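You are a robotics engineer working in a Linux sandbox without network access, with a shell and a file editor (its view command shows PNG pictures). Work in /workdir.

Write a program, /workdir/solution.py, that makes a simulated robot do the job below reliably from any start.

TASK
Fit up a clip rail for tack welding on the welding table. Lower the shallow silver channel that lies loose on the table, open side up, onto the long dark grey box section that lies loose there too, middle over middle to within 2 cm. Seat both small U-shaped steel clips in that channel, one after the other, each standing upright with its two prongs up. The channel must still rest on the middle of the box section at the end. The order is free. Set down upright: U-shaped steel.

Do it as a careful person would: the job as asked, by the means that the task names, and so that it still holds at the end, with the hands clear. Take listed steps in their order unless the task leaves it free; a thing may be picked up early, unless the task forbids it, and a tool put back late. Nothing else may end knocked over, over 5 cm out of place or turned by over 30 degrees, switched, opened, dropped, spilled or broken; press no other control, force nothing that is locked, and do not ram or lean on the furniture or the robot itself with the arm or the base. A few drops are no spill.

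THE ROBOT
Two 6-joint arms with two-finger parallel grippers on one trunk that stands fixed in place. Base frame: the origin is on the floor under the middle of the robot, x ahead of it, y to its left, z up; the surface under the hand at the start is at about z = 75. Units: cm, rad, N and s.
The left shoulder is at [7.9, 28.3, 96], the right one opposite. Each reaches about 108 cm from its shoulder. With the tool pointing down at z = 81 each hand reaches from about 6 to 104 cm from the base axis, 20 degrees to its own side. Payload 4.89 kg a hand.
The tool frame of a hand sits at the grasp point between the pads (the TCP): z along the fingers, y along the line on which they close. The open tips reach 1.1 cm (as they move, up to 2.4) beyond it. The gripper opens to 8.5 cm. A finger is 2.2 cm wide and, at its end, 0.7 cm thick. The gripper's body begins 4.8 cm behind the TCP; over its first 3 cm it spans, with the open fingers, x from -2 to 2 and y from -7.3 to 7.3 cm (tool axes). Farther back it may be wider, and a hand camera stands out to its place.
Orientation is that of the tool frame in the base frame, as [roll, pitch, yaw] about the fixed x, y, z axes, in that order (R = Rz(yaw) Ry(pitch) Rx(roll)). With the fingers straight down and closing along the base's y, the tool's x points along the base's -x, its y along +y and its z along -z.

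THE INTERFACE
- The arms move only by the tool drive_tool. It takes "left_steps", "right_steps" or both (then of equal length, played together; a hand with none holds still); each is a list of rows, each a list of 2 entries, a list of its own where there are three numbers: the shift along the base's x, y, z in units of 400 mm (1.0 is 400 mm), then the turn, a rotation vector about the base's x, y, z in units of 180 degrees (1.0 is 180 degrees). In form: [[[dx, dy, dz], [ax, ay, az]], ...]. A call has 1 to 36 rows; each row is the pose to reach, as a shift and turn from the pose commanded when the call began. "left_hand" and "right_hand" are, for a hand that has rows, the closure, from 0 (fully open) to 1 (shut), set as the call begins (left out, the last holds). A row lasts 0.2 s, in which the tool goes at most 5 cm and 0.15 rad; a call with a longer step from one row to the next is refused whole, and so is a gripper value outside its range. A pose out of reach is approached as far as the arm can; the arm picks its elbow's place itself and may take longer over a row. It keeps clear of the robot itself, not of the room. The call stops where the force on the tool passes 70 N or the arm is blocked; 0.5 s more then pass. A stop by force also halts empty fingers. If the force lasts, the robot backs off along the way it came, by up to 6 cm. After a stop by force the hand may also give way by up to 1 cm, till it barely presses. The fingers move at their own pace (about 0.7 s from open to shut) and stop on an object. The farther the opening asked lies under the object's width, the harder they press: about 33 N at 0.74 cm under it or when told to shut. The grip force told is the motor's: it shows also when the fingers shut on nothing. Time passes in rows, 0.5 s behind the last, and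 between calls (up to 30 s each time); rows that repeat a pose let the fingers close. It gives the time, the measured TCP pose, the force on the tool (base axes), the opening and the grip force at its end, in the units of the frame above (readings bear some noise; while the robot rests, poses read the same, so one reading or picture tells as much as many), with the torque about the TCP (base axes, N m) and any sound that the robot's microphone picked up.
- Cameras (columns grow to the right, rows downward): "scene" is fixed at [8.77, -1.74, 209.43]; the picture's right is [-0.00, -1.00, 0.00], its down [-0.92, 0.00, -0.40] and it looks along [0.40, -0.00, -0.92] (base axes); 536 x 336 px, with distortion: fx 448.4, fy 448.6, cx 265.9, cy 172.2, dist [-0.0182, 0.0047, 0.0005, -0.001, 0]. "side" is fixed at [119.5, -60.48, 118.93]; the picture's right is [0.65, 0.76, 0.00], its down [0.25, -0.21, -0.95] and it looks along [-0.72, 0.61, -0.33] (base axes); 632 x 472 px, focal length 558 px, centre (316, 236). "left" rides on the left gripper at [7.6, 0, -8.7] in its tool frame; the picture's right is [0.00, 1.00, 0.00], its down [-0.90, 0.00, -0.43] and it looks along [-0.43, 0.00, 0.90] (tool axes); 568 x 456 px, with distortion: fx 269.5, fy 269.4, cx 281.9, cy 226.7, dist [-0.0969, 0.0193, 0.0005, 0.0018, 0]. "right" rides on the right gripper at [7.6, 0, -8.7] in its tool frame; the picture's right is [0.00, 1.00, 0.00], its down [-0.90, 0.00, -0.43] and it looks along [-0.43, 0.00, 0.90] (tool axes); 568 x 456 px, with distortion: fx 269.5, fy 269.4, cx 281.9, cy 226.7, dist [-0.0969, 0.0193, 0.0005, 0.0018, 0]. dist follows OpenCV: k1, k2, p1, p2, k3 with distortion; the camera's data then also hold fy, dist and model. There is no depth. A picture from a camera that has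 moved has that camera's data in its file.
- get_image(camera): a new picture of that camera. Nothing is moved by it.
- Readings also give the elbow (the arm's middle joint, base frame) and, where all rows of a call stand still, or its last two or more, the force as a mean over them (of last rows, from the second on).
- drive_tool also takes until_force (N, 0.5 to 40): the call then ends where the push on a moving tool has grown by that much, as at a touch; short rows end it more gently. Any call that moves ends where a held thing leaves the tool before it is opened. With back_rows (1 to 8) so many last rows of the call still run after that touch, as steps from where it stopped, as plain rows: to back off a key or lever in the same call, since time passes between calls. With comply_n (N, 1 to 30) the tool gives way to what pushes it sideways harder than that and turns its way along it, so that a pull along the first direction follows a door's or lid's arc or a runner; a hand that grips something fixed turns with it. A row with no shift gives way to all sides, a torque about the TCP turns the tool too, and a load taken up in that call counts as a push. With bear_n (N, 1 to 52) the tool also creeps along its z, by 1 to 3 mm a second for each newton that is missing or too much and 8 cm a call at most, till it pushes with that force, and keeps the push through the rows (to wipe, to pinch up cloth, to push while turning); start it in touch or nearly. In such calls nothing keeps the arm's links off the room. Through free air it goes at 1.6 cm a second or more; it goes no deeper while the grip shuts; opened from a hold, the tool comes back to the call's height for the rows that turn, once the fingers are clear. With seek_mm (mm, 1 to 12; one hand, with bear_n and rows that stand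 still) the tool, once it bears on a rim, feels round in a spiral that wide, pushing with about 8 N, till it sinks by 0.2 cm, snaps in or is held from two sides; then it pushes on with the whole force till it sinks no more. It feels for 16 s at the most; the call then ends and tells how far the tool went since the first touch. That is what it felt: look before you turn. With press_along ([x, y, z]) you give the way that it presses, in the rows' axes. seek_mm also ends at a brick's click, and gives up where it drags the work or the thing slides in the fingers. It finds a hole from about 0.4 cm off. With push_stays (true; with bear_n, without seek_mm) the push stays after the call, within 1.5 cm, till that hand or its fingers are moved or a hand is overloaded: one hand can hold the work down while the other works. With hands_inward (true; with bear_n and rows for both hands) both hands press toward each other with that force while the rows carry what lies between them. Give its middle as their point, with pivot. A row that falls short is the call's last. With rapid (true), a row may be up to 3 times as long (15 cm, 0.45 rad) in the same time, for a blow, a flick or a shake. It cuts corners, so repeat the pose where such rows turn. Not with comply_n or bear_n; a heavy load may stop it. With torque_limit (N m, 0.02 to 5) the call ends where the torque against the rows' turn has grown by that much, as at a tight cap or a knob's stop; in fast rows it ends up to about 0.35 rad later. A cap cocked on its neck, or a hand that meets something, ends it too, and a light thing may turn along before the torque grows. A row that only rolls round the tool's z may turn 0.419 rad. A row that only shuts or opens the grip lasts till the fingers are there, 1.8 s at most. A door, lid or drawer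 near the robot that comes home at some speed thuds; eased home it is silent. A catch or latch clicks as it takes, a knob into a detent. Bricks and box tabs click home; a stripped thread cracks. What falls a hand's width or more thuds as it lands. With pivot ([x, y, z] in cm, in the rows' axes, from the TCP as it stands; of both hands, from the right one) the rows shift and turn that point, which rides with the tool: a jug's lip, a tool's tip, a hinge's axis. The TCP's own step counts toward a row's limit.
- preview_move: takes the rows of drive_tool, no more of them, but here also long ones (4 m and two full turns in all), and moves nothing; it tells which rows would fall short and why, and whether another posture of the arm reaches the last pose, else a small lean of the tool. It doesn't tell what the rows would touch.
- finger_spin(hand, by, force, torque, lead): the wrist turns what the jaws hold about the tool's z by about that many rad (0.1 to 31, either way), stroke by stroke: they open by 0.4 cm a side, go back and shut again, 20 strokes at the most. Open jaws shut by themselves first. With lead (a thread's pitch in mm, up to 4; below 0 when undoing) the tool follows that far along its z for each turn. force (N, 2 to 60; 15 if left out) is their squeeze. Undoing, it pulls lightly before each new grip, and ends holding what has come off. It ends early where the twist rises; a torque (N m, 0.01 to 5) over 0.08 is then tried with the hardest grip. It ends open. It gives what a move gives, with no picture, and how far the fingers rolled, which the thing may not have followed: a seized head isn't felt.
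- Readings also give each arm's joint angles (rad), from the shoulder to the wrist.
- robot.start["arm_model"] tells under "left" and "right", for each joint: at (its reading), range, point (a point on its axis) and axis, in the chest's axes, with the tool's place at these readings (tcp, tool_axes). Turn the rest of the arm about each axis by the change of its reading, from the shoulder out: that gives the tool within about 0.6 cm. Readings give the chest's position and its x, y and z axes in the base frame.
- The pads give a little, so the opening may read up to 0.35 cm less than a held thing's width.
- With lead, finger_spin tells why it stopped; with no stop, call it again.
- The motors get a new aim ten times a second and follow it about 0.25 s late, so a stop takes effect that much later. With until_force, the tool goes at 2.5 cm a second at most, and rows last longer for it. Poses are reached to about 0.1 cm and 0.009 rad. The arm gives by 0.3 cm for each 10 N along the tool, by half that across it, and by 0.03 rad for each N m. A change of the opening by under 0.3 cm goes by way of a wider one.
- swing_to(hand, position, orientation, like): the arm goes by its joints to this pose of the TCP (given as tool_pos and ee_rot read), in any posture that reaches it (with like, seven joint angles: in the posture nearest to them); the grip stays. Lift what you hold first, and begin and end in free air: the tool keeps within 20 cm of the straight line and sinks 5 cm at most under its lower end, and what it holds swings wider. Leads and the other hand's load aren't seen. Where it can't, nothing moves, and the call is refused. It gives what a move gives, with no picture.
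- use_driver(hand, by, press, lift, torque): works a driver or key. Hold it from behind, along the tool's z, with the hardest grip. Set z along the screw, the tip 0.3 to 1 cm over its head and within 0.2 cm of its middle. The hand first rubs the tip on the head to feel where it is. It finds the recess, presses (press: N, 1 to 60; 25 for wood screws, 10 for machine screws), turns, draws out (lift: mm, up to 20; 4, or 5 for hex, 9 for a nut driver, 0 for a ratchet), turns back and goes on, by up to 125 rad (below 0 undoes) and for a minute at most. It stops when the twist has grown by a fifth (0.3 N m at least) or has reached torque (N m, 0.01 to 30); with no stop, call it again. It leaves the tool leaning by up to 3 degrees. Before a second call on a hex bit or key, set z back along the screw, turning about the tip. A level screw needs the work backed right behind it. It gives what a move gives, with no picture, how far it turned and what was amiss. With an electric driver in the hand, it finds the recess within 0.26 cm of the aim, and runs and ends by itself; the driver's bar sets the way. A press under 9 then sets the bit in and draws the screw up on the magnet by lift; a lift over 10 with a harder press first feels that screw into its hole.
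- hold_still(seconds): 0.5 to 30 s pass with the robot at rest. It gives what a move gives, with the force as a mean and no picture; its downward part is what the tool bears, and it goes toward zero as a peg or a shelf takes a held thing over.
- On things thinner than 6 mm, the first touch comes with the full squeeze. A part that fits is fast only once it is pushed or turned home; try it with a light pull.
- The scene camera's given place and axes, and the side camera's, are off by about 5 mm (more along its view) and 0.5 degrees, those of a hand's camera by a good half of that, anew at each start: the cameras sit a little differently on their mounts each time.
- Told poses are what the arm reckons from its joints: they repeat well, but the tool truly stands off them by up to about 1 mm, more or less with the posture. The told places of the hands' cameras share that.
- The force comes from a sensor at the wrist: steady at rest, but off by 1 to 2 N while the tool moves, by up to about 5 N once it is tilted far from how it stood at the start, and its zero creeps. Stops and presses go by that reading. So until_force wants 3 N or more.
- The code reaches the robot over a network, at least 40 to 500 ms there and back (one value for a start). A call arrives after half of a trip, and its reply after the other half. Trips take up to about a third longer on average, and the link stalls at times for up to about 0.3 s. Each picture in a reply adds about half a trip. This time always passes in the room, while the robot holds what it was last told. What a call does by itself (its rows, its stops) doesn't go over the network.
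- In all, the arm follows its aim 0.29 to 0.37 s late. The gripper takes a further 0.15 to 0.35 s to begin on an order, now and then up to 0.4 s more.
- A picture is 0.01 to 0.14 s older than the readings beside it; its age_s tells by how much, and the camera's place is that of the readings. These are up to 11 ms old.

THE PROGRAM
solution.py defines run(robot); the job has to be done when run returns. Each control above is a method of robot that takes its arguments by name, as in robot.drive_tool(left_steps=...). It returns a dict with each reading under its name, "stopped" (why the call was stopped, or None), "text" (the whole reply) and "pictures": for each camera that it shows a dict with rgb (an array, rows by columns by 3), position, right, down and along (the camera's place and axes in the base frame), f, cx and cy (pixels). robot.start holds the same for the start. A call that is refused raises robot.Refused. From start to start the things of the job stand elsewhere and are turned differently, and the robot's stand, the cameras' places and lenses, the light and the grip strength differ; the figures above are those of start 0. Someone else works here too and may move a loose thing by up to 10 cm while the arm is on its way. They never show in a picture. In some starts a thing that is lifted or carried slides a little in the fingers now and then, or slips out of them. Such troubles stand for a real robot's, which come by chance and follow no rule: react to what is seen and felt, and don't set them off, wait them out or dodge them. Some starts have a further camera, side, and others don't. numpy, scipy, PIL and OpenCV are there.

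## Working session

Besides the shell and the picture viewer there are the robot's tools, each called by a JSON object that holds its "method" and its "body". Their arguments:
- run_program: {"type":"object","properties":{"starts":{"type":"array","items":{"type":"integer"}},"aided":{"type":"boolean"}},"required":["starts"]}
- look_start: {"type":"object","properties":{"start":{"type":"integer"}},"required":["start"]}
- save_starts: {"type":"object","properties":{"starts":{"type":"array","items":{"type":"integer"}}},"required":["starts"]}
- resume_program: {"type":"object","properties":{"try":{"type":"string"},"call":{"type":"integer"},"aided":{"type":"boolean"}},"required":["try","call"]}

Start 0 reads:
time: 0.0
left_tool_pos: [70.13, 37.29, 98.93]
left_ee_rot: [3.141, 0.0, 3.142]
left_contact_force: [0.0, 0.0, 0.0]
left_ft_torque: [0.0, 0.0, 0.0]
left_opening: 8.51
left_grip_force: 0.0
left_joint angles: [-0.136, 0.377, 0.0, 1.515, 1.892, 1.571, -0.136]
left_elbow: [21.61, 43.4, 135.51]
right_tool_pos: [54.29, -13.93, 105.82]
right_ee_rot: [3.14, 0.0, -3.141]
right_contact_force: [0.0, 0.0, 0.0]
right_ft_torque: [0.0, 0.0, 0.0]
right_opening: 8.51
right_grip_force: 0.1
right_joint angles: [0.284, 0.138, 0.0, 1.641, 1.78, 1.571, 0.284]
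right_elbow: [11.4, -39.71, 138.09]
chest position: [0.01, 0.01, 96.0]
chest axes: [[1.0, -0.0002, 0.0], [0.0002, 1.0, 0.0], [0.0, 0.0, 1.0]]
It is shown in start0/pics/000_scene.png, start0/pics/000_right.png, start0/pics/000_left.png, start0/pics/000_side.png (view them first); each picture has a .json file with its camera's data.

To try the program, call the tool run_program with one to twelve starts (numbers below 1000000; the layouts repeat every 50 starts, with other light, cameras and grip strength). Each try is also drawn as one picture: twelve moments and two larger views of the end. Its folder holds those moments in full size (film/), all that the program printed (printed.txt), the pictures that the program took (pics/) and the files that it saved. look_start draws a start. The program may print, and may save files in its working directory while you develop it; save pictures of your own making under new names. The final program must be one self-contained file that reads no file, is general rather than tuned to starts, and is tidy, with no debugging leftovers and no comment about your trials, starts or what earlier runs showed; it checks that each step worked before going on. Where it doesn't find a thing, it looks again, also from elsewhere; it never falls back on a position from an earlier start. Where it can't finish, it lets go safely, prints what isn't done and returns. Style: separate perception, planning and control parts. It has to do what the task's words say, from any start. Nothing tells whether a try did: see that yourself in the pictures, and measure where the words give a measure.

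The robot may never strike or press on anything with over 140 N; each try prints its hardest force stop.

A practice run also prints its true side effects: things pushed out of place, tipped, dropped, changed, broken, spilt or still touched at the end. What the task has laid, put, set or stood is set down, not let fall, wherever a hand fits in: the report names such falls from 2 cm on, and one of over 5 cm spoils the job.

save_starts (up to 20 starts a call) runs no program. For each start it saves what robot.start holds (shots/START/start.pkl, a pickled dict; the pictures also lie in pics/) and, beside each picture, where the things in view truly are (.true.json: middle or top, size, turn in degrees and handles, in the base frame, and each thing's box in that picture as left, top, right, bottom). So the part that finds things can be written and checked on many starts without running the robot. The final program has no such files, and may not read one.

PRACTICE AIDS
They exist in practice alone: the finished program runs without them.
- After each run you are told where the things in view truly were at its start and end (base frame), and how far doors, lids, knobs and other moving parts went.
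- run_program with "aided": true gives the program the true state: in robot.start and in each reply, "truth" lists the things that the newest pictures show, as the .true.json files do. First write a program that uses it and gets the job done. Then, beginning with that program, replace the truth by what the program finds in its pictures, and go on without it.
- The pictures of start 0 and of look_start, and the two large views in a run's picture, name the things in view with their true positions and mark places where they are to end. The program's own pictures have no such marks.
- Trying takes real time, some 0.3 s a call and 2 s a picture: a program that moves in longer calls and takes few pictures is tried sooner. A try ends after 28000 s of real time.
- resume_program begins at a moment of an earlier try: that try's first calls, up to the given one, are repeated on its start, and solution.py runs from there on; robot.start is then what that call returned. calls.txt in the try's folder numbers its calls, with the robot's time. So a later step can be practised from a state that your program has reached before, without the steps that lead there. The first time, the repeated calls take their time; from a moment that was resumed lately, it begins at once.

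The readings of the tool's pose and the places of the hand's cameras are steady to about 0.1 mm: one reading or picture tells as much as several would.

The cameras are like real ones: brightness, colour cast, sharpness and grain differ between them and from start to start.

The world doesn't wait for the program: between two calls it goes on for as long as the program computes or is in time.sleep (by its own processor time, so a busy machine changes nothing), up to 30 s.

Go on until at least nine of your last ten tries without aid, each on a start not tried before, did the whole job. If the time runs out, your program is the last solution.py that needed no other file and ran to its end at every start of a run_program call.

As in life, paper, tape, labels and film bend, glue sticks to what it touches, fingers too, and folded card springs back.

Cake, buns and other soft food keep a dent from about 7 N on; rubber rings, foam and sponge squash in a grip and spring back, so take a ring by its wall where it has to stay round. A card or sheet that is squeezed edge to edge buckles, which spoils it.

```bash
cd /workdir; ls -laR . | head -60; nproc; free -g; python3 -V; for f in start0/pics/*.json; do echo $f; cat $f; echo; done
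```

```text
.:
total 16
drwxr-xr-x  4 agent agent 4096 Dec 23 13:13 .
drwxr-xr-x 22 root  root  4096 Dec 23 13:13 ..
drwxr-xr-x  2 agent agent 4096 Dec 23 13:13 pics
drwxr-xr-x  3 agent agent 4096 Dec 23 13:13 start0

./pics:
total 8
drwxr-xr-x 2 agent agent 4096 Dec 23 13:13 .
drwxr-xr-x 4 agent agent 4096 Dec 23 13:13 ..

./start0:
total 12
drwxr-xr-x 3 agent agent 4096 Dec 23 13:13 .
drwxr-xr-x 4 agent agent 4096 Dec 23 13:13 ..
drwxr-xr-x 2 agent agent 4096 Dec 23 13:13 pics

./start0/pics:
total 1336
drwxr-xr-x 2 agent agent   4096 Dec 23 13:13 .
drwxr-xr-x 3 agent agent   4096 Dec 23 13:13 ..
-rw-r--r-- 1 agent agent    272 Jan  1  1970 000_left.json
-rw-r--r-- 1 agent agent 275517 Jan  1  1970 000_left.png
-rw-r--r-- 1 agent agent    268 Jan  1  1970 000_right.json
-rw-r--r-- 1 agent agent 289199 Jan  1  1970 000_right.png
-rw-r--r-- 1 agent agent    270 Jan  1  1970 000_scene.json
-rw-r--r-- 1 agent agent 266360 Jan  1  1970 000_scene.png
-rw-r--r-- 1 agent agent    196 Jan  1  1970 000_side.json
-rw-r--r-- 1 agent agent 502987 Jan  1  1970 000_side.png
2
               total        used        free      shared  buff/cache   available
Mem:               3           0           3           0           0           3
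Swap:              0           0           0
Python 3.13.15
start0/pics/000_left.json
{"position": [62.52, 37.39, 107.58], "right": [-0.0001, 1.0, 0.0009], "down": [0.9028, -0.0003, 0.4301], "along": [0.4301, 0.0008, -0.9028], "f": 269.5, "cx": 281.9, "cy": 226.7, "fy": 269.4, "dist": [-0.0969, 0.0193, 0.0005, 0.0018, 0], "model": "radial", "age_s": 0.029}
start0/pics/000_right.json
{"position": [46.6, -13.9, 114.51], "right": [0.0002, 1.0, 0.002], "down": [0.9024, -0.001, 0.4308], "along": [0.4308, 0.0018, -0.9024], "f": 269.5, "cx": 281.9, "cy": 226.7, "fy": 269.4, "dist": [-0.0969, 0.0193, 0.0005, 0.0018, 0], "model": "radial", "age_s": 0.045}
start0/pics/000_scene.json
{"position": [8.77, -1.74, 209.43], "right": [-0.002, -1.0, 0.0], "down": [-0.9183, 0.0018, -0.3958], "along": [0.3958, -0.0008, -0.9183], "f": 448.4, "cx": 265.9, "cy": 172.2, "fy": 448.6, "dist": [-0.0182, 0.0047, 0.0005, -0.001, 0], "model": "radial", "age_s": 0.035}
start0/pics/000_side.json
{"position": [119.5, -60.48, 118.93], "right": [0.6486, 0.7612, 0.0], "down": [0.2477, -0.2111, -0.9456], "along": [-0.7197, 0.6133, -0.3254], "f": 558.1, "cx": 316.0, "cy": 236.0, "age_s": 0.043}
```

View /workdir/start0/pics/000_scene.png

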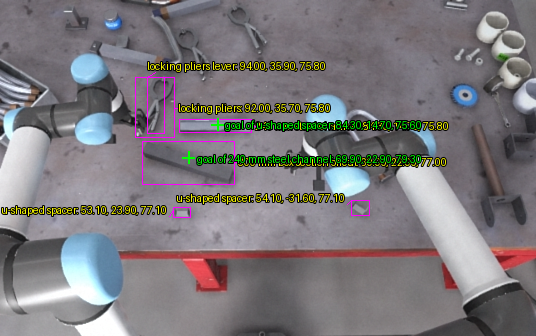

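View /workdir/start0/pics/000_right.png

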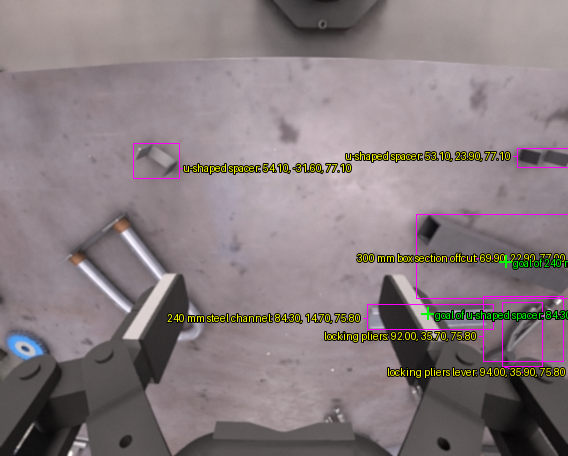

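View /workdir/start0/pics/000_left.png

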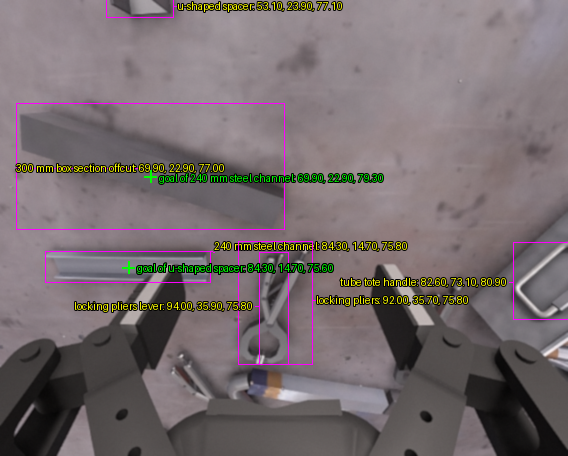

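View /workdir/start0/pics/000_side.png

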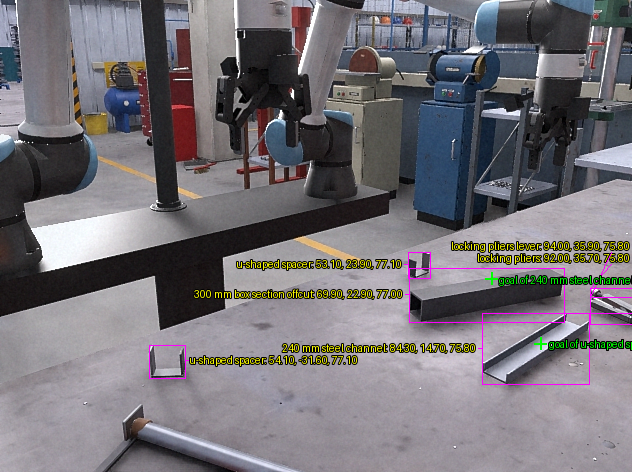

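{"method": "save_starts", "body": {"starts": [0,1,2,3,4,5,6,7,8,9,10,11,12,13,14,15,16,17,18,19]}}

```text
shots/0: start.pkl, pics/000_scene.true.json, pics/000_right.true.json, pics/000_left.true.json, pics/000_side.true.json
shots/1: start.pkl, pics/000_scene.true.json, pics/000_right.true.json, pics/000_left.true.json, pics/000_side.true.json
shots/2: start.pkl, pics/000_scene.true.json, pics/000_right.true.json, pics/000_left.true.json, pics/000_side.true.json
shots/3: start.pkl, pics/000_scene.true.json, pics/000_right.true.json, pics/000_left.true.json, pics/000_side.true.json
shots/4: start.pkl, pics/000_scene.true.json, pics/000_right.true.json, pics/000_left.true.json, pics/000_side.true.json
shots/5: start.pkl, pics/000_scene.true.json, pics/000_right.true.json, pics/000_left.true.json, pics/000_side.true.json
shots/6: start.pkl, pics/000_scene.true.json, pics/000_right.true.json, pics/000_left.true.json, pics/000_side.true.json
shots/7: start.pkl, pics/000_scene.true.json, pics/000_right.true.json, pics/000_left.true.json, pics/000_side.true.json
shots/8: start.pkl, pics/000_scene.true.json, pics/000_right.true.json, pics/000_left.true.json, pics/000_side.true.json
shots/9: start.pkl, pics/000_scene.true.json, pics/000_right.true.json, pics/000_left.true.json, pics/000_side.true.json
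shots/10: start.pkl, pics/000_scene.true.json, pics/000_right.true.json, pics/000_left.true.json, pics/000_side.true.json
shots/11: start.pkl, pics/000_scene.true.json, pics/000_right.true.json, pics/000_left.true.json, pics/000_side.true.json
shots/12: start.pkl, pics/000_scene.true.json, pics/000_right.true.json, pics/000_left.true.json, pics/000_side.true.json
shots/13: start.pkl, pics/000_scene.true.json, pics/000_right.true.json, pics/000_left.true.json, pics/000_side.true.json
shots/14: start.pkl, pics/000_scene.true.json, pics/000_right.true.json, pics/000_left.true.json, pics/000_side.true.json
shots/15: start.pkl, pics/000_scene.true.json, pics/000_right.true.json, pics/000_left.true.json, pics/000_side.true.json
shots/16: start.pkl, pics/000_scene.true.json, pics/000_right.true.json, pics/000_left.true.json, pics/000_side.true.json
shots/17: start.pkl, pics/000_scene.true.json, pics/000_right.true.json, pics/000_left.true.json, pics/000_side.true.json
shots/18: start.pkl, pics/000_scene.true.json, pics/000_right.true.json, pics/000_left.true.json, pics/000_side.true.json
shots/19: start.pkl, pics/000_scene.true.json, pics/000_right.true.json, pics/000_left.true.json, pics/000_side.true.json
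```

```bash
cd /workdir; ls shots/0/pics; cat shots/0/pics/000_scene.true.json; echo; python3 -c "
import pickle,numpy as np
s=pickle.load(open('shots/0/start.pkl','rb'))
for k,v in s.items():
    if k=='pictures':
        for c,p in v.items(): print(c,{a:(b.shape if a=='rgb' else b) for a,b in p.items()})
    else: print(k,':',v)
"; pip list 2>/dev/null
```

```text
000_left.json
000_left.png
000_left.true.json
000_right.json
000_right.png
000_right.true.json
000_scene.json
000_scene.png
000_scene.true.json
000_side.json
000_side.png
000_side.true.json
{"time_s": 0.0, "things": [{"name": "240 mm steel channel", "centre": [84.3, 14.7, 75.8], "size": [24.0, 4.0, 1.6], "yaw": -90.0, "tilt": 0, "foot_top_z": [75.0, 76.6], "box": [179, 119, 251, 132]}, {"name": "300 mm box section offcut", "centre": [69.9, 22.9, 77.0], "size": [30.0, 4.0, 4.0], "yaw": -109.0, "tilt": 0, "foot_top_z": [75.0, 79.0], "box": [142, 141, 234, 184]}, {"name": "u-shaped spacer", "centre": [53.1, 23.9, 77.1], "size": [1.8, 4.4, 4.2], "yaw": 0.0, "tilt": 0, "foot_top_z": [75.0, 79.2], "box": [173, 207, 190, 217]}, {"name": "u-shaped spacer", "centre": [54.1, -31.6, 77.1], "size": [1.8, 4.4, 4.2], "yaw": 143.0, "tilt": 0, "foot_top_z": [75.0, 79.2], "box": [351, 200, 369, 215]}, {"name": "locking pliers", "centre": [92.0, 35.7, 75.8], "size": [24.8, 6.7, 1.6], "yaw": 167.0, "tilt": 0, "foot_top_z": [75.0, 76.6], "box": [135, 77, 174, 137]}, {"name": "locking pliers lever", "centre": [94.0, 35.9, 75.8], "handles": [[86.0, 35.3, 75.8]], "moves": "turns", "axis": [0.0, 0.0, 1.0], "pivot": [94.8, 35.5, 75.8], "now": 0.0, "shut_open": [0.0, 30.0], "box": [147, 77, 164, 133]}, {"name": "tube tote handle", "centre": [82.6, 73.1, 80.9], "handles": [[82.6, 73.1, 78.7]], "moves": "turns", "axis": [-0.84, 0.54,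 0.0], "pivot": [82.6, 73.1, 84.2], "now": 0.0, "shut_open": [0.0, 95.0]}]}
stopped : None
text : time: 0.0
left_tool_pos: [70.13, 37.29, 98.93]
left_ee_rot: [3.141, 0.0, 3.142]
left_contact_force: [0.0, 0.0, 0.0]
left_ft_torque: [0.0, 0.0, 0.0]
left_opening: 8.51
left_grip_force: 0.0
left_joint angles: [-0.136, 0.377, 0.0, 1.515, 1.892, 1.571, -0.136]
left_elbow: [21.61, 43.4, 135.51]
right_tool_pos: [54.29, -13.93, 105.82]
right_ee_rot: [3.14, 0.0, -3.141]
right_contact_force: [0.0, 0.0, 0.0]
right_ft_torque: [0.0, 0.0, 0.0]
right_opening: 8.51
right_grip_force: 0.1
right_joint angles: [0.284, 0.138, 0.0, 1.641, 1.78, 1.571, 0.284]
right_elbow: [11.4, -39.71, 138.09]
chest position: [0.01, 0.01, 96.0]
chest axes: [[1.0, -0.0002, 0.0], [0.0002, 1.0, 0.0], [0.0, 0.0, 1.0]]
time : 0.0
left_tool_pos : [70.13, 37.29, 98.93]
left_ee_rot : [3.141, 0.0, 3.142]
left_contact_force : [0.0, 0.0, 0.0]
left_ft_torque : [0.0, 0.0, 0.0]
left_opening : 8.51
left_grip_force : 0.0
left_joint angles : [-0.136, 0.377, 0.0, 1.515, 1.892, 1.571, -0.136]
left_elbow : [21.61, 43.4, 135.51]
right_tool_pos : [54.29, -13.93, 105.82]
right_ee_rot : [3.14, 0.0, -3.141]
right_contact_force : [0.0, 0.0, 0.0]
right_ft_torque : [0.0, 0.0, 0.0]
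right_opening : 8.51
right_grip_force : 0.1
right_joint angles : [0.284, 0.138, 0.0, 1.641, 1.78, 1.571, 0.284]
right_elbow : [11.4, -39.71, 138.09]
chest position : [0.01, 0.01, 96.0]
chest axes : [[1.0, -0.0002, 0.0], [0.0002, 1.0, 0.0], [0.0, 0.0, 1.0]]
scene {'position': array([  8.77,  -1.74, 209.43]), 'right': array([-0.002, -1.   ,  0.   ]), 'down': array([-0.9183,  0.0018, -0.3958]), 'along': array([ 3.958e-01, -8.000e-04, -9.183e-01]), 'f': 448.4, 'cx': 265.9, 'cy': 172.2, 'fy': 448.6, 'dist': array([-0.0182,  0.0047,  0.0005, -0.001 ,  0.    ]), 'model': 'radial', 'age_s': 0.035, 'rgb': (336, 536, 3)}
right {'position': array([ 46.6 , -13.9 , 114.51]), 'right': array([2.e-04, 1.e+00, 2.e-03]), 'down': array([ 0.9024, -0.001 ,  0.4308]), 'along': array([ 0.4308,  0.0018, -0.9024]), 'f': 269.5, 'cx': 281.9, 'cy': 226.7, 'fy': 269.4, 'dist': array([-0.0969,  0.0193,  0.0005,  0.0018,  0.    ]), 'model': 'radial', 'age_s': 0.045, 'rgb': (456, 568, 3)}
left {'position': array([ 62.52,  37.39, 107.58]), 'right': array([-1.e-04,  1.e+00,  9.e-04]), 'down': array([ 9.028e-01, -3.000e-04,  4.301e-01]), 'along': array([ 4.301e-01,  8.000e-04, -9.028e-01]), 'f': 269.5, 'cx': 281.9, 'cy': 226.7, 'fy': 269.4, 'dist': array([-0.0969,  0.0193,  0.0005,  0.0018,  0.    ]), 'model': 'radial', 'age_s': 0.029, 'rgb': (456, 568, 3)}
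side {'position': array([119.5 , -60.48, 118.93]), 'right': array([0.6486, 0.7612, 0.    ]), 'down': array([ 0.2477, -0.2111, -0.9456]), 'along': array([-0.7197,  0.6133, -0.3254]), 'f': 558.1, 'cx': 316.0, 'cy': 236.0, 'age_s': 0.043, 'rgb': (472, 632, 3)}
arm_model : {'left': {'at': [-0.13701, 0.37769, 0.0, 1.51442, 1.89211, 1.5708, -0.13701], 'range': [[-2.96706, 2.96706], [-1.65806, 1.95477], [0.0, 0.0], [0.03491, 2.86234], [-1.15192, 4.76475], [-2.96706, 2.96706], [-3.05433, 3.05433]], 'point': [[6.0, 42.0, 0.0], [7.88, 28.33, 0.0], [7.88, 28.33, 0.0], [21.62, 43.45, 39.5], [58.47, 48.52, 27.12], [60.2, 35.94, 27.12], [70.11, 37.31, 17.12]], 'axis': [[0.0, 0.0, -1.0], [-0.1365, 0.9906, 0.0], [0.0, 0.0, 0.0], [-0.1365, 0.9906, 0.0], [0.1365, -0.9906, 0.0], [0.9906, 0.1365, -0.0002], [0.0002, 0.0001, 1.0]], 'slides': [False, False, False, False, False, False, False], 'tcp': [70.1, 37.31, 2.91], 'tool_axes': [[-1.0, 0.0, 0.0002], [0.0, 1.0, -0.0001], [-0.0002, -0.0001, -1.0]]}, 'right': {'at': [0.28397, 0.13788, 0.0, 1.64061, 1.77954, 1.5701, 0.28466], 'range': [[-2.96706, 2.96706], [-1.65806, 1.95477], [0.0, 0.0], [0.03491, 2.86234], [-1.15192, 4.76475], [-2.96706, 2.96706], [-3.05433, 3.05433]], 'point': [[6.0, -42.0, 0.0], [2.13, -28.75, 0.0], [2.13, -28.75, 0.0], [11.41, -39.69, 42.1], [48.23, -28.94, 34.01], [44.68, -16.75, 34.01], [54.28, -13.94, 24.02]], 'axis': [[0.0, 0.0, 1.0], [-0.2802, 0.9599, 0.0], [0.0, 0.0, 0.0], [-0.2802, 0.9599, 0.0], [0.2802, -0.9599, 0.0], [-0.9599, -0.2802, -0.001], [0.0008, 0.0009, -1.0]], 'slides': [False, False, False, False, False, False, False], 'tcp': [54.29, -13.93, 9.82], 'tool_axes': [[-1.0, 0.0006, -0.0008], [0.0006, 1.0, 0.0009], [0.0008, 0.0009, -1.0]]}}
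```

{"method": "save_starts", "body": {"starts": [20,21,22,23,24,25,26,27,28,29,30,31,32,33,34,35]}}

```text
shots/20: start.pkl, pics/000_scene.true.json, pics/000_right.true.json, pics/000_left.true.json, pics/000_side.true.json
shots/21: start.pkl, pics/000_scene.true.json, pics/000_right.true.json, pics/000_left.true.json, pics/000_side.true.json
shots/22: start.pkl, pics/000_scene.true.json, pics/000_right.true.json, pics/000_left.true.json, pics/000_side.true.json
shots/23: start.pkl, pics/000_scene.true.json, pics/000_right.true.json, pics/000_left.true.json, pics/000_side.true.json
shots/24: start.pkl, pics/000_scene.true.json, pics/000_right.true.json, pics/000_left.true.json, pics/000_side.true.json
shots/25: start.pkl, pics/000_scene.true.json, pics/000_right.true.json, pics/000_left.true.json, pics/000_side.true.json
shots/26: start.pkl, pics/000_scene.true.json, pics/000_right.true.json, pics/000_left.true.json, pics/000_side.true.json
shots/27: start.pkl, pics/000_scene.true.json, pics/000_right.true.json, pics/000_left.true.json, pics/000_side.true.json
shots/28: start.pkl, pics/000_scene.true.json, pics/000_right.true.json, pics/000_left.true.json, pics/000_side.true.json
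shots/29: start.pkl, pics/000_scene.true.json, pics/000_right.true.json, pics/000_left.true.json, pics/000_side.true.json
shots/30: start.pkl, pics/000_scene.true.json, pics/000_right.true.json, pics/000_left.true.json, pics/000_side.true.json
shots/31: start.pkl, pics/000_scene.true.json, pics/000_right.true.json, pics/000_left.true.json, pics/000_side.true.json
shots/32: start.pkl, pics/000_scene.true.json, pics/000_right.true.json, pics/000_left.true.json, pics/000_side.true.json
shots/33: start.pkl, pics/000_scene.true.json, pics/000_right.true.json, pics/000_left.true.json, pics/000_side.true.json
shots/34: start.pkl, pics/000_scene.true.json, pics/000_right.true.json, pics/000_left.true.json, pics/000_side.true.json
shots/35: start.pkl, pics/000_scene.true.json, pics/000_right.true.json, pics/000_left.true.json, pics/000_side.true.json
```

```bash
cd /workdir; python3 -c "
import cv2,scipy,numpy,PIL;print(cv2.__version__,scipy.__version__,numpy.__version__)
import importlib
for m in ['torch','sklearn','matplotlib','numba','skimage','jax']:
    print(m, importlib.util.find_spec(m) is not None)
"; which gcc g++ cc; cat > truth.py <<'E'
import json,glob,pickle
def load(s):
    st=pickle.load(open(f'/workdir/shots/{s}/start.pkl','rb'))
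    th={}
    for f in glob.glob(f'/workdir/shots/{s}/pics/*.true.json'):
        for t in json.load(open(f))['things']:
            th[(t['name'],tuple(t.get('centre',t.get('top',[]))))]=t
    return st,list(th.values())
if __name__=='__main__':
    for s in range(36):
        st,th=load(s)
        print(s,list(st['pictures']),st['left_tool_pos'],st['right_tool_pos'],st['chest position'],st['pictures']['scene']['position'],st['pictures']['scene']['rgb'].shape,st['pictures']['left']['rgb'].shape,st['pictures']['left']['f'])
        for t in th:
            if 'size' in t: print('    ',t['name'],t.get('centre'),t['size'],t['yaw'],t['tilt'])
E
python3 truth.py
```

```text
4.12.0 1.16.1 2.3.5
torch False
sklearn False
matplotlib False
numba False
skimage False
jax False
0 ['scene', 'right', 'left', 'side'] [70.13, 37.29, 98.93] [54.29, -13.93, 105.82] [0.01, 0.01, 96.0] [  8.77  -1.74 209.43] (336, 536, 3) (456, 568, 3) 269.5
     240 mm steel channel [84.3, 14.7, 75.8] [24.0, 4.0, 1.6] -90.0 0
     300 mm box section offcut [69.9, 22.9, 77.0] [30.0, 4.0, 4.0] -109.0 0
     u-shaped spacer [53.1, 23.9, 77.1] [1.8, 4.4, 4.2] 0.0 0
     u-shaped spacer [54.1, -31.6, 77.1] [1.8, 4.4, 4.2] 143.0 0
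     locking pliers [92.0, 35.7, 75.8] [24.8, 6.7, 1.6] 167.0 0
1 ['scene', 'right', 'left', 'side'] [55.62, 30.27, 105.86] [69.56, -34.24, 100.26] [0.01, 0.0, 96.0] [ 48.12  -7.25 174.15] (336, 536, 3) (456, 568, 3) 269.5
     240 mm steel channel [83.7, -1.9, 75.8] [24.0, 4.0, 1.6] -90.0 0
     300 mm box section offcut [63.5, 15.0, 77.0] [30.0, 4.0, 4.0] 85.0 0
     u-shaped spacer [72.1, 9.6, 77.1] [1.8, 4.4, 4.2] 61.0 0
     u-shaped spacer [46.4, -14.6, 77.1] [1.8, 4.4, 4.2] 60.0 0
     tube handle [78.3, -43.6, 76.4] [27.9, 15.6, 3.5] -148.0 0
2 ['scene', 'right', 'left', 'side'] [59.62, 29.25, 100.2] [52.88, -18.63, 99.21] [-0.03, -0.0, 96.0] [ 67.43 -10.14 170.88] (336, 536, 3) (456, 568, 3) 269.5
     240 mm steel channel [103.0, 10.9, 75.8] [24.0, 4.0, 1.6] -90.0 0
     300 mm box section offcut [74.6, 19.7, 77.0] [30.0, 4.0, 4.0] -89.0 0
     u-shaped spacer [67.0, 20.0, 77.1] [1.8, 4.4, 4.2] -139.0 0
     u-shaped spacer [79.0, -9.8, 77.1] [1.8, 4.4, 4.2] -70.0 0
3 ['scene', 'right', 'left', 'side'] [60.38, 12.55, 105.1] [56.67, -42.58, 99.54] [-0.01, -0.01, 96.01] [ 39.63   6.33 178.73] (336, 536, 3) (456, 568, 3) 269.5
     240 mm steel channel [99.5, -26.3, 75.8] [24.0, 4.0, 1.6] -90.0 0
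     300 mm box section offcut [72.3, -19.4, 77.0] [30.0, 4.0, 4.0] 142.0 0
     u-shaped spacer [49.4, 4.7, 77.1] [1.8, 4.4, 4.2] -123.0 0
     u-shaped spacer [50.8, -16.9, 77.1] [1.8, 4.4, 4.2] 157.0 0
     tube handle [78.3, -48.6, 76.4] [27.9, 15.6, 3.5] -148.0 0
4 ['scene', 'right', 'left', 'side'] [51.03, 23.21, 106.78] [53.72, -16.02, 107.39] [-0.01, -0.02, 96.0] [ 70.99   5.58 174.31] (336, 536, 3) (456, 568, 3) 269.5
     240 mm steel channel [96.7, 9.4, 75.8] [24.0, 4.0, 1.6] -90.0 0
     300 mm box section offcut [74.9, 0.1, 77.0] [30.0, 4.0, 4.0] -90.0 0
     u-shaped spacer [61.5, 4.5, 77.1] [1.8, 4.4, 4.2] -24.0 0
     u-shaped spacer [57.4, 6.0, 77.1] [1.8, 4.4, 4.2] 3.0 0
5 ['scene', 'right', 'left', 'side'] [64.4, 23.77, 97.72] [53.41, -26.52, 102.92] [-0.01, 0.0, 95.99] [ 71.18 -13.3  185.11] (336, 536, 3) (456, 568, 3) 269.5
     240 mm steel channel [98.8, -24.2, 75.8] [24.0, 4.0, 1.6] -90.0 0
     300 mm box section offcut [59.5, 5.7, 77.0] [30.0, 4.0, 4.0] -116.0 0
     u-shaped spacer [71.5, 13.4, 77.1] [1.8, 4.4, 4.2] 100.0 0
     u-shaped spacer [56.1, -13.4, 77.1] [1.8, 4.4, 4.2] 14.0 0
     locking pliers [92.0, 25.7, 75.8] [24.8, 6.7, 1.6] 167.0 0
     tube handle [78.3, -48.6, 76.4] [27.9, 15.6, 3.5] -148.0 0
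6 ['scene', 'right', 'left', 'side'] [73.07, 33.73, 98.26] [68.78, -37.27, 103.97] [-0.01, 0.01, 96.01] [ 90.54   8.32 168.81] (336, 536, 3) (456, 568, 3) 269.5
     240 mm steel channel [89.7, 5.5, 75.8] [24.0, 4.0, 1.6] -90.0 0
     300 mm box section offcut [76.9, -4.5, 77.0] [30.0, 4.0, 4.0] -65.0 0
     u-shaped spacer [52.9, 14.8, 77.1] [1.8, 4.4, 4.2] 165.0 0
     u-shaped spacer [61.8, -29.4, 77.1] [1.8, 4.4, 4.2] -72.0 0
     tube handle [83.3, -43.6, 76.4] [27.9, 15.6, 3.5] -148.0 0
     locking pliers [97.0, 30.7, 75.8] [24.8, 6.7, 1.6] 167.0 0
7 ['scene', 'right', 'left', 'side'] [63.92, 42.21, 97.02] [60.92, -24.87, 106.58] [0.0, 0.01, 95.98] [ 32.98  -3.78 169.59] (336, 536, 3) (456, 568, 3) 269.5
     240 mm steel channel [85.3, 9.6, 75.8] [24.0, 4.0, 1.6] -90.0 0
     300 mm box section offcut [49.2, 2.8, 77.0] [30.0, 4.0, 4.0] -73.0 0
     u-shaped spacer [72.3, 11.0, 77.1] [1.8, 4.4, 4.2] -125.0 0
     u-shaped spacer [58.7, 1.9, 77.1] [1.8, 4.4, 4.2] 8.0 0
     locking pliers [92.0, 30.7, 75.8] [24.8, 6.7, 1.6] 167.0 0
     tube handle [78.3, -43.6, 76.4] [27.9, 15.6, 3.5] -148.0 0
     locking pliers [99.5, 56.8, 75.8] [24.8, 6.7, 1.6] 180.0 0
8 ['scene', 'right', 'left', 'side'] [55.1, 10.09, 105.7] [54.23, -44.38, 104.64] [0.01, -0.0, 96.0] [ 82.1   13.07 177.61] (336, 536, 3) (456, 568, 3) 269.5
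     240 mm steel channel [83.1, -19.8, 75.8] [24.0, 4.0, 1.6] -90.0 0
     300 mm box section offcut [48.7, -7.2, 77.0] [30.0, 4.0, 4.0] -57.0 0
     u-shaped spacer [48.9, 19.6, 77.1] [1.8, 4.4, 4.2] 123.0 0
     u-shaped spacer [50.9, -44.1, 77.1] [1.8, 4.4, 4.2] 113.0 0
     tube handle [78.4, -48.5, 76.4] [27.9, 15.6, 3.5] -148.0 0
9 ['scene', 'right', 'left', 'side'] [54.88, 11.32, 103.47] [59.25, -33.09, 97.33] [-0.01, -0.0, 96.0] [ 82.49  -9.85 175.31] (336, 536, 3) (456, 568, 3) 269.5
     240 mm steel channel [96.1, -4.6, 75.8] [24.0, 4.0, 1.6] -90.0 0
     300 mm box section offcut [48.2, -8.8, 77.0] [30.0, 4.0, 4.0] 105.0 0
     u-shaped spacer [59.1, 7.3, 77.1] [1.8, 4.4, 4.2] 174.0 0
     u-shaped spacer [72.3, -23.3, 77.1] [1.8, 4.4, 4.2] 70.0 0
     tube handle [78.3, -43.6, 76.4] [27.9, 15.6, 3.5] -148.0 0
10 ['scene', 'right', 'left', 'side'] [65.11, 19.1, 104.53] [58.85, -33.84, 99.39] [-0.0, 0.0, 96.0] [ 35.03  -9.53 167.63] (336, 536, 3) (456, 568, 3) 269.5
     240 mm steel channel [76.7, -11.8, 75.8] [24.0, 4.0, 1.6] -90.0 0
     300 mm box section offcut [63.1, -10.7, 77.0] [30.0, 4.0, 4.0] 98.0 0
     u-shaped spacer [55.2, 10.5, 77.1] [1.8, 4.4, 4.2] -101.0 0
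     u-shaped spacer [55.3, 3.8, 77.1] [1.8, 4.4, 4.2] 4.0 0
     tube handle [78.3, -43.6, 76.4] [27.9, 15.6, 3.5] -148.0 0
     locking pliers [92.0, 30.7, 75.8] [24.8, 6.7, 1.6] 167.0 0
11 ['scene', 'right', 'left', 'side'] [65.38, 23.2, 103.57] [54.92, -27.4, 96.81] [-0.01, 0.01, 96.01] [ 79.21 -13.63 171.73] (336, 536, 3) (456, 568, 3) 269.5
     240 mm steel channel [91.3, -2.8, 75.8] [24.0, 4.0, 1.6] -90.0 0
     300 mm box section offcut [55.1, -3.4, 77.0] [30.0, 4.0, 4.0] 3.0 0
     u-shaped spacer [61.7, 14.8, 77.1] [1.8, 4.4, 4.2] -3.0 0
     u-shaped spacer [58.9, -21.1, 77.1] [1.8, 4.4, 4.2] 158.0 0
     tube handle [78.3, -48.6, 76.4] [27.9, 15.6, 3.5] -148.0 0
     locking pliers [92.0, 25.7, 75.8] [24.8, 6.7, 1.6] 167.0 0
12 ['scene', 'right', 'left', 'side'] [51.68, 21.73, 102.29] [56.79, -21.76, 98.82] [-0.02, -0.0, 96.0] [ 82.72  -5.5  172.95] (336, 536, 3) (456, 568, 3) 269.5
     240 mm steel channel [94.9, 4.6, 75.8] [24.0, 4.0, 1.6] -90.0 0
     300 mm box section offcut [82.1, -6.8, 77.0] [30.0, 4.0, 4.0] 105.0 0
     u-shaped spacer [56.8, -4.4, 77.1] [1.8, 4.4, 4.2] -3.0 0
     u-shaped spacer [52.7, 3.9, 77.1] [1.8, 4.4, 4.2] 102.0 0
     tube handle [83.3, -48.6, 76.4] [27.9, 15.6, 3.5] -148.0 0
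13 ['scene', 'right', 'left', 'side'] [53.17, 17.78, 107.29] [50.52, -31.77, 97.98] [-0.0, -0.01, 96.01] [ 55.21 -18.74 171.95] (336, 536, 3) (456, 568, 3) 269.5
     240 mm steel channel [86.7, -9.9, 75.8] [24.0, 4.0, 1.6] -90.0 0
     300 mm box section offcut [64.0, -10.5, 77.0] [30.0, 4.0, 4.0] 51.0 0
     u-shaped spacer [67.9, 20.6, 77.1] [1.8, 4.4, 4.2] -145.0 0
     u-shaped spacer [57.7, -26.1, 77.1] [1.8, 4.4, 4.2] -81.0 0
     tube handle [83.4, -43.5, 76.4] [27.9, 15.6, 3.5] -148.0 0
14 ['scene', 'right', 'left', 'side'] [61.17, 23.13, 103.7] [61.33, -23.15, 107.55] [-0.01, -0.0, 96.0] [ 76.14  13.21 176.51] (336, 536, 3) (456, 568, 3) 269.5
     240 mm steel channel [97.7, 10.2, 75.8] [24.0, 4.0, 1.6] -90.0 0
     300 mm box section offcut [70.4, -6.8, 77.0] [30.0, 4.0, 4.0] -114.0 0
     u-shaped spacer [75.9, 20.0, 77.1] [1.8, 4.4, 4.2] -162.0 0
     u-shaped spacer [60.8, -28.3, 77.1] [1.8, 4.4, 4.2] 38.0 0
     tube handle [83.3, -38.6, 76.4] [27.9, 15.6, 3.5] -148.0 0
15 ['scene', 'right', 'left', 'side'] [58.88, 24.71, 102.62] [65.13, -27.99, 100.62] [0.0, 0.01, 95.99] [ 59.3  -11.92 176.89] (336, 536, 3) (456, 568, 3) 269.5
     240 mm steel channel [94.7, -2.0, 75.8] [24.0, 4.0, 1.6] -90.0 0
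     300 mm box section offcut [65.5, -0.2, 77.0] [30.0, 4.0, 4.0] -163.0 0
     u-shaped spacer [64.3, 12.0, 77.1] [1.8, 4.4, 4.2] 25.0 0
     u-shaped spacer [51.0, -15.7, 77.1] [1.8, 4.4, 4.2] -22.0 0
     tube handle [83.3, -48.6, 76.4] [27.9, 15.6, 3.5] -148.0 0
16 ['scene', 'right', 'left', 'side'] [55.18, 36.34, 100.53] [52.18, -20.4, 99.89] [-0.01, -0.01, 96.0] [ 83.32  -5.88 164.97] (336, 536, 3) (456, 568, 3) 269.5
     240 mm steel channel [82.8, 11.0, 75.8] [24.0, 4.0, 1.6] -90.0 0
     300 mm box section offcut [58.9, 1.8, 77.0] [30.0, 4.0, 4.0] 175.0 0
     u-shaped spacer [51.3, 23.8, 77.1] [1.8, 4.4, 4.2] 134.0 0
     u-shaped spacer [66.0, -10.3, 77.1] [1.8, 4.4, 4.2] 111.0 0
     tube handle [73.3, -38.6, 76.4] [27.9, 15.6, 3.5] -148.0 0
     locking pliers [87.0, 35.7, 75.8] [24.8, 6.7, 1.6] 167.0 0
17 ['scene', 'right', 'left', 'side'] [57.04, 26.27, 103.48] [55.62, -25.58, 103.87] [0.0, 0.03, 96.0] [105.18  -1.59 197.84] (336, 536, 3) (456, 568, 3) 269.5
     240 mm steel channel [84.2, 3.6, 75.8] [24.0, 4.0, 1.6] -90.0 0
     300 mm box section offcut [71.0, -5.7, 77.0] [30.0, 4.0, 4.0] -90.0 0
     u-shaped spacer [72.3, 25.4, 77.1] [1.8, 4.4, 4.2] -74.0 0
     u-shaped spacer [79.2, -20.3, 77.1] [1.8, 4.4, 4.2] 37.0 0
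     tube handle [83.3, -38.6, 76.4] [27.9, 15.6, 3.5] -148.0 0
18 ['scene', 'right', 'left', 'side'] [56.87, 33.24, 105.67] [59.57, -18.16, 102.55] [-0.01, -0.01, 95.99] [ 19.57  -4.59 218.57] (336, 536, 3) (456, 568, 3) 269.5
     240 mm steel channel [89.9, -18.7, 75.8] [24.0, 4.0, 1.6] -90.0 0
     300 mm box section offcut [65.8, 10.1, 77.0] [30.0, 4.0, 4.0] -102.0 0
     u-shaped spacer [49.6, 30.3, 77.1] [1.8, 4.4, 4.2] -18.0 0
     u-shaped spacer [42.3, -7.3, 77.1] [1.8, 4.4, 4.2] -116.0 0
     tube handle [73.3, -48.6, 76.4] [27.9, 15.6, 3.5] -148.0 0
     locking pliers [87.0, 25.7, 75.8] [24.8, 6.7, 1.6] 167.0 0
19 ['scene', 'right', 'left', 'side'] [65.44, 25.44, 100.56] [55.47, -29.28, 103.32] [-0.02, 0.01, 96.0] [ 40.31  11.22 170.44] (336, 536, 3) (456, 568, 3) 269.5
     240 mm steel channel [72.0, -8.4, 75.8] [24.0, 4.0, 1.6] -90.0 0
     300 mm box section offcut [51.9, -18.4, 77.0] [30.0, 4.0, 4.0] 78.0 0
     u-shaped spacer [46.6, 3.8, 77.1] [1.8, 4.4, 4.2] 150.0 0
     u-shaped spacer [48.8, 9.4, 77.1] [1.8, 4.4, 4.2] 114.0 0
     locking pliers [91.9, 30.7, 75.8] [24.8, 6.7, 1.6] 167.0 0
     tube handle [78.4, -43.5, 76.4] [27.9, 15.6, 3.5] -148.0 0
20 ['scene', 'right', 'left', 'side'] [66.44, 31.61, 106.12] [52.63, -19.32, 103.34] [0.0, 0.02, 96.0] [ 42.57   9.72 180.94] (336, 536, 3) (456, 568, 3) 269.5
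     240 mm steel channel [97.7, 3.7, 75.8] [24.0, 4.0, 1.6] -90.0 0
     300 mm box section offcut [58.3, -17.0, 77.0] [30.0, 4.0, 4.0] -179.0 0
     u-shaped spacer [53.6, 40.9, 77.1] [1.8, 4.4, 4.2] 83.0 0
     u-shaped spacer [75.5, -7.6, 77.1] [1.8, 4.4, 4.2] -109.0 0
     locking pliers [92.0, 35.7, 75.8] [24.8, 6.7, 1.6] 167.0 0
     tube handle [78.3, -38.6, 76.4] [27.9, 15.6, 3.5] -148.0 0
21 ['scene', 'right', 'left', 'side'] [69.94, 25.57, 97.61] [64.83, -34.59, 107.38] [-0.01, 0.01, 95.98] [ 55.6    2.28 182.13] (336, 536, 3) (456, 568, 3) 269.5
     240 mm steel channel [77.2, -9.7, 75.8] [24.0, 4.0, 1.6] -90.0 0
     300 mm box section offcut [53.4, 1.1, 77.0] [30.0, 4.0, 4.0] 16.0 0
     u-shaped spacer [46.1, 34.6, 77.1] [1.8, 4.4, 4.2] 64.0 0
     u-shaped spacer [43.4, -28.7, 77.1] [1.8, 4.4, 4.2] 152.0 0
     locking pliers [86.9, 30.7, 75.8] [24.8, 6.7, 1.6] 167.0 0
     tube handle [73.4, -43.5, 76.4] [27.9, 15.6, 3.5] -148.0 0
22 ['scene', 'right', 'left', 'side'] [51.68, 21.69, 98.18] [61.2, -31.92, 102.81] [-0.01, 0.0, 95.99] [ 85.3   -8.15 174.43] (336, 536, 3) (456, 568, 3) 269.5
     240 mm steel channel [90.0, -10.4, 75.8] [24.0, 4.0, 1.6] -90.0 0
     300 mm box section offcut [65.5, -15.4, 77.0] [30.0, 4.0, 4.0] 30.0 0
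     u-shaped spacer [46.3, 13.5, 77.1] [1.8, 4.4, 4.2] 77.0 0
     u-shaped spacer [56.6, -0.6, 77.1] [1.8, 4.4, 4.2] 64.0 0
     tube handle [78.3, -43.6, 76.4] [27.9, 15.6, 3.5] -148.0 0
23 ['scene', 'right', 'left', 'side'] [65.76, 25.29, 101.84] [65.79, -22.21, 105.37] [-0.0, 0.0, 96.0] [ 62.97 -11.47 172.26] (336, 536, 3) (456, 568, 3) 269.5
     240 mm steel channel [83.4, -4.0, 75.8] [24.0, 4.0, 1.6] -90.0 0
     300 mm box section offcut [54.4, 12.9, 77.0] [30.0, 4.0, 4.0] -149.0 0
     u-shaped spacer [74.8, 8.7, 77.1] [1.8, 4.4, 4.2] -60.0 0
     u-shaped spacer [65.5, -2.1, 77.1] [1.8, 4.4, 4.2] -134.0 0
     locking pliers [92.0, 25.7, 75.8] [24.8, 6.7, 1.6] 167.0 0
     tube handle [78.3, -48.6, 76.4] [27.9, 15.6, 3.5] -148.0 0
24 ['scene', 'right', 'left', 'side'] [68.04, 23.78, 99.91] [57.02, -35.5, 103.33] [-0.02, 0.01, 95.98] [ 11.02  -5.79 203.71] (336, 536, 3) (456, 568, 3) 269.5
     240 mm steel channel [88.2, -1.2, 75.8] [24.0, 4.0, 1.6] -90.0 0
     300 mm box section offcut [72.1, -11.4, 77.0] [30.0, 4.0, 4.0] 62.0 0
     u-shaped spacer [52.8, 8.2, 77.1] [1.8, 4.4, 4.2] 168.0 0
     u-shaped spacer [47.5, -28.4, 77.1] [1.8, 4.4, 4.2] 149.0 0
     locking pliers [92.0, 30.7, 75.8] [24.8, 6.7, 1.6] 167.0 0
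     tube handle [78.3, -43.6, 76.4] [27.9, 15.6, 3.5] -148.0 0
25 ['scene', 'right', 'left', 'side'] [54.16, 14.49, 98.07] [54.15, -33.63, 97.33] [0.01, 0.01, 96.0] [ 88.16 -10.6  169.91] (336, 536, 3) (456, 568, 3) 269.5
     240 mm steel channel [92.0, -8.8, 75.8] [24.0, 4.0, 1.6] -90.0 0
     300 mm box section offcut [55.3, -0.2, 77.0] [30.0, 4.0, 4.0] 47.0 0
     u-shaped spacer [76.3, 4.2, 77.1] [1.8, 4.4, 4.2] -19.0 0
     u-shaped spacer [80.0, -21.9, 77.1] [1.8, 4.4, 4.2] -143.0 0
     tube handle [83.3, -43.6, 76.4] [27.9, 15.6, 3.5] -148.0 0
26 ['scene', 'right', 'left', 'side'] [53.08, 26.79, 97.62] [65.21, -27.0, 100.61] [-0.01, -0.02, 96.0] [ 51.9    5.62 168.69] (336, 536, 3) (456, 568, 3) 269.5
     240 mm steel channel [68.3, -5.2, 75.8] [24.0, 4.0, 1.6] -90.0 0
     300 mm box section offcut [54.5, 0.9, 77.0] [30.0, 4.0, 4.0] -93.0 0
     u-shaped spacer [68.5, 17.4, 77.1] [1.8, 4.4, 4.2] 160.0 0
     u-shaped spacer [62.8, -8.0, 77.1] [1.8, 4.4, 4.2] -25.0 0
     tube handle [73.3, -38.6, 76.4] [27.9, 15.6, 3.5] -148.0 0
     locking pliers [87.0, 35.7, 75.8] [24.8, 6.7, 1.6] 167.0 0
27 ['scene', 'right', 'left', 'side'] [58.46, 12.07, 107.66] [51.26, -36.83, 102.81] [-0.02, 0.0, 96.01] [ 71.13 -26.97 176.84] (336, 536, 3) (456, 568, 3) 269.5
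     240 mm steel channel [88.2, 10.5, 75.8] [24.0, 4.0, 1.6] -90.0 0
     300 mm box section offcut [79.0, -20.1, 77.0] [30.0, 4.0, 4.0] -23.0 0
     u-shaped spacer [58.0, -7.9, 77.1] [1.8, 4.4, 4.2] -85.0 0
     u-shaped spacer [49.7, -32.0, 77.1] [1.8, 4.4, 4.2] -158.0 0
     tube handle [78.4, -43.5, 76.4] [27.9, 15.6, 3.5] -148.0 0
28 ['scene', 'right', 'left', 'side'] [60.95, 31.72, 100.54] [55.1, -10.42, 100.96] [0.01, -0.02, 95.99] [ 25.88  14.59 170.96] (336, 536, 3) (456, 568, 3) 269.5
     240 mm steel channel [61.8, 1.8, 75.8] [24.0, 4.0, 1.6] -90.0 0
     300 mm box section offcut [69.7, -5.8, 77.0] [30.0, 4.0, 4.0] 99.0 0
     u-shaped spacer [52.5, 30.0, 77.1] [1.8, 4.4, 4.2] -14.0 0
     u-shaped spacer [51.1, 9.5, 77.1] [1.8, 4.4, 4.2] 106.0 0
     locking pliers [92.0, 35.7, 75.8] [24.8, 6.7, 1.6] 167.0 0
     tube handle [78.3, -38.6, 76.4] [27.9, 15.6, 3.5] -148.0 0
29 ['scene', 'right', 'left', 'side'] [53.57, 16.5, 101.87] [66.0, -21.28, 101.29] [0.01, -0.01, 96.02] [ 89.71  -2.6  169.16] (336, 536, 3) (456, 568, 3) 269.5
     240 mm steel channel [72.7, 9.6, 75.8] [24.0, 4.0, 1.6] -90.0 0
     300 mm box section offcut [83.6, 0.4, 77.0] [30.0, 4.0, 4.0] 73.0 0
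     u-shaped spacer [46.8, -13.0, 77.1] [1.8, 4.4, 4.2] -138.0 0
     u-shaped spacer [50.6, 1.7, 77.1] [1.8, 4.4, 4.2] 128.0 0
     tube handle [78.3, -48.6, 76.4] [27.9, 15.6, 3.5] -148.0 0
30 ['scene', 'right', 'left', 'side'] [68.63, 24.1, 98.1] [62.36, -32.97, 98.75] [-0.01, -0.01, 96.0] [ 26.31  -9.74 205.28] (336, 536, 3) (456, 568, 3) 269.5
     240 mm steel channel [86.5, -5.4, 75.8] [24.0, 4.0, 1.6] -90.0 0
     300 mm box section offcut [75.0, -5.0, 77.0] [30.0, 4.0, 4.0] 96.0 0
     u-shaped spacer [70.2, 22.0, 77.1] [1.8, 4.4, 4.2] 75.0 0
     u-shaped spacer [50.5, -21.3, 77.1] [1.8, 4.4, 4.2] 142.0 0
     tube handle [78.3, -38.6, 76.4] [27.9, 15.6, 3.5] -148.0 0
     locking pliers [92.0, 35.7, 75.8] [24.8, 6.7, 1.6] 167.0 0
31 ['scene', 'right', 'left', 'side'] [57.67, 32.7, 99.72] [61.96, -14.1, 101.63] [0.0, 0.0, 95.99] [ 28.37  13.96 169.58] (336, 536, 3) (456, 568, 3) 269.5
     240 mm steel channel [78.6, 12.1, 75.8] [24.0, 4.0, 1.6] -90.0 0
     300 mm box section offcut [66.6, 9.0, 77.0] [30.0, 4.0, 4.0] -103.0 0
     u-shaped spacer [61.4, 33.3, 77.1] [1.8, 4.4, 4.2] -98.0 0
     u-shaped spacer [58.0, -17.0, 77.1] [1.8, 4.4, 4.2] -7.0 0
     tube handle [83.3, -38.6, 76.4] [27.9, 15.6, 3.5] -148.0 0
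32 ['scene', 'right', 'left', 'side'] [60.68, 13.91, 100.96] [64.24, -42.79, 102.28] [-0.01, -0.0, 96.01] [ 67.12 -28.34 179.12] (336, 536, 3) (456, 568, 3) 269.5
     240 mm steel channel [98.1, -2.1, 75.8] [24.0, 4.0, 1.6] -90.0 0
     300 mm box section offcut [65.8, -10.7, 77.0] [30.0, 4.0, 4.0] 120.0 0
     u-shaped spacer [65.9, 19.1, 77.1] [1.8, 4.4, 4.2] 43.0 0
     u-shaped spacer [55.1, -37.3, 77.1] [1.8, 4.4, 4.2] 76.0 0
     tube handle [78.4, -43.5, 76.4] [27.9, 15.6, 3.5] -148.0 0
     locking pliers [91.9, 30.7, 75.8] [24.8, 6.7, 1.6] 167.0 0
33 ['scene', 'right', 'left', 'side'] [56.18, 19.11, 96.99] [72.93, -34.78, 99.52] [-0.02, -0.01, 96.0] [ 62.4    2.47 176.19] (336, 536, 3) (456, 568, 3) 269.5
     240 mm steel channel [74.2, 12.6, 75.8] [24.0, 4.0, 1.6] -90.0 0
     300 mm box section offcut [81.0, -9.5, 77.0] [30.0, 4.0, 4.0] -22.0 0
     u-shaped spacer [56.6, -0.1, 77.1] [1.8, 4.4, 4.2] 70.0 0
     u-shaped spacer [53.5, -24.6, 77.1] [1.8, 4.4, 4.2] -179.0 0
     tube handle [78.3, -38.6, 76.4] [27.9, 15.6, 3.5] -148.0 0
34 ['scene', 'right', 'left', 'side'] [67.72, 29.22, 98.97] [66.08, -34.08, 97.48] [0.0, -0.01, 96.01] [ 1.0435e+02 -8.0000e-02  1.7944e+02] (336, 536, 3) (456, 568, 3) 269.5
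     240 mm steel channel [104.5, -16.8, 75.8] [24.0, 4.0, 1.6] -90.0 0
     300 mm box section offcut [82.1, -10.9, 77.0] [30.0, 4.0, 4.0] -139.0 0
     u-shaped spacer [52.5, 19.5, 77.1] [1.8, 4.4, 4.2] 137.0 0
     u-shaped spacer [51.6, -5.2, 77.1] [1.8, 4.4, 4.2] 57.0 0
     tube handle [83.3, -38.6, 76.4] [27.9, 15.6, 3.5] -148.0 0
     locking pliers [97.0, 35.7, 75.8] [24.8, 6.7, 1.6] 167.0 0
35 ['scene', 'right', 'left', 'side'] [58.08, 23.27, 103.59] [51.23, -22.91, 105.74] [-0.01, 0.01, 96.0] [ 85.42 -16.34 214.22] (336, 536, 3) (456, 568, 3) 269.5
     240 mm steel channel [87.5, 7.6, 75.8] [24.0, 4.0, 1.6] -90.0 0
     300 mm box section offcut [72.6, -14.2, 77.0] [30.0, 4.0, 4.0] 55.0 0
     u-shaped spacer [71.7, 21.0, 77.1] [1.8, 4.4, 4.2] -100.0 0
     u-shaped spacer [43.3, -38.5, 77.1] [1.8, 4.4, 4.2] 138.0 0
     locking pliers [87.0, 30.7, 75.8] [24.8, 6.7, 1.6] 167.0 0
     tube handle [73.3, -43.6, 76.4] [27.9, 15.6, 3.5] -148.0 0which: no gcc in (/usr/local/sbin:/usr/local/bin:/usr/sbin:/usr/bin:/sbin:/bin)
which: no g++ in (/usr/local/sbin:/usr/local/bin:/usr/sbin:/usr/bin:/sbin:/bin)
which: no cc in (/usr/local/sbin:/usr/local/bin:/usr/sbin:/usr/bin:/sbin:/bin)
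```

```bash
cd /workdir; mkdir -p v; cat > mont.py <<'E'
import cv2,numpy as np
def mont(ims,cols,path,labels=None):
    h=max(i.shape[0] for i in ims); w=max(i.shape[1] for i in ims)
    rows=(len(ims)+cols-1)//cols
    o=np.zeros((rows*h,cols*w,3),np.uint8)
    for k,i in enumerate(ims):
        if i.ndim==2: i=np.dstack([i]*3)
        i=np.ascontiguousarray(i).copy()
        if labels: cv2.putText(i,str(labels[k]),(4,16),0,0.55,(255,255,0),1,cv2.LINE_AA)
        o[k//cols*h:k//cols*h+i.shape[0],k%cols*w:k%cols*w+i.shape[1]]=i
    cv2.imwrite(path,o[...,::-1])
E
python3 -c "
from truth import load
from mont import mont
mont([load(s)[0]['pictures']['scene']['rgb'] for s in range(12)],3,'v/a.png',list(range(12)))
mont([load(s)[0]['pictures'][c]['rgb'] for s in range(1,6) for c in ['right','left']][:9],3,'v/b.png',[s for s in range(1,6) for c in 'rl'])
"
```

```text
(no output)
```

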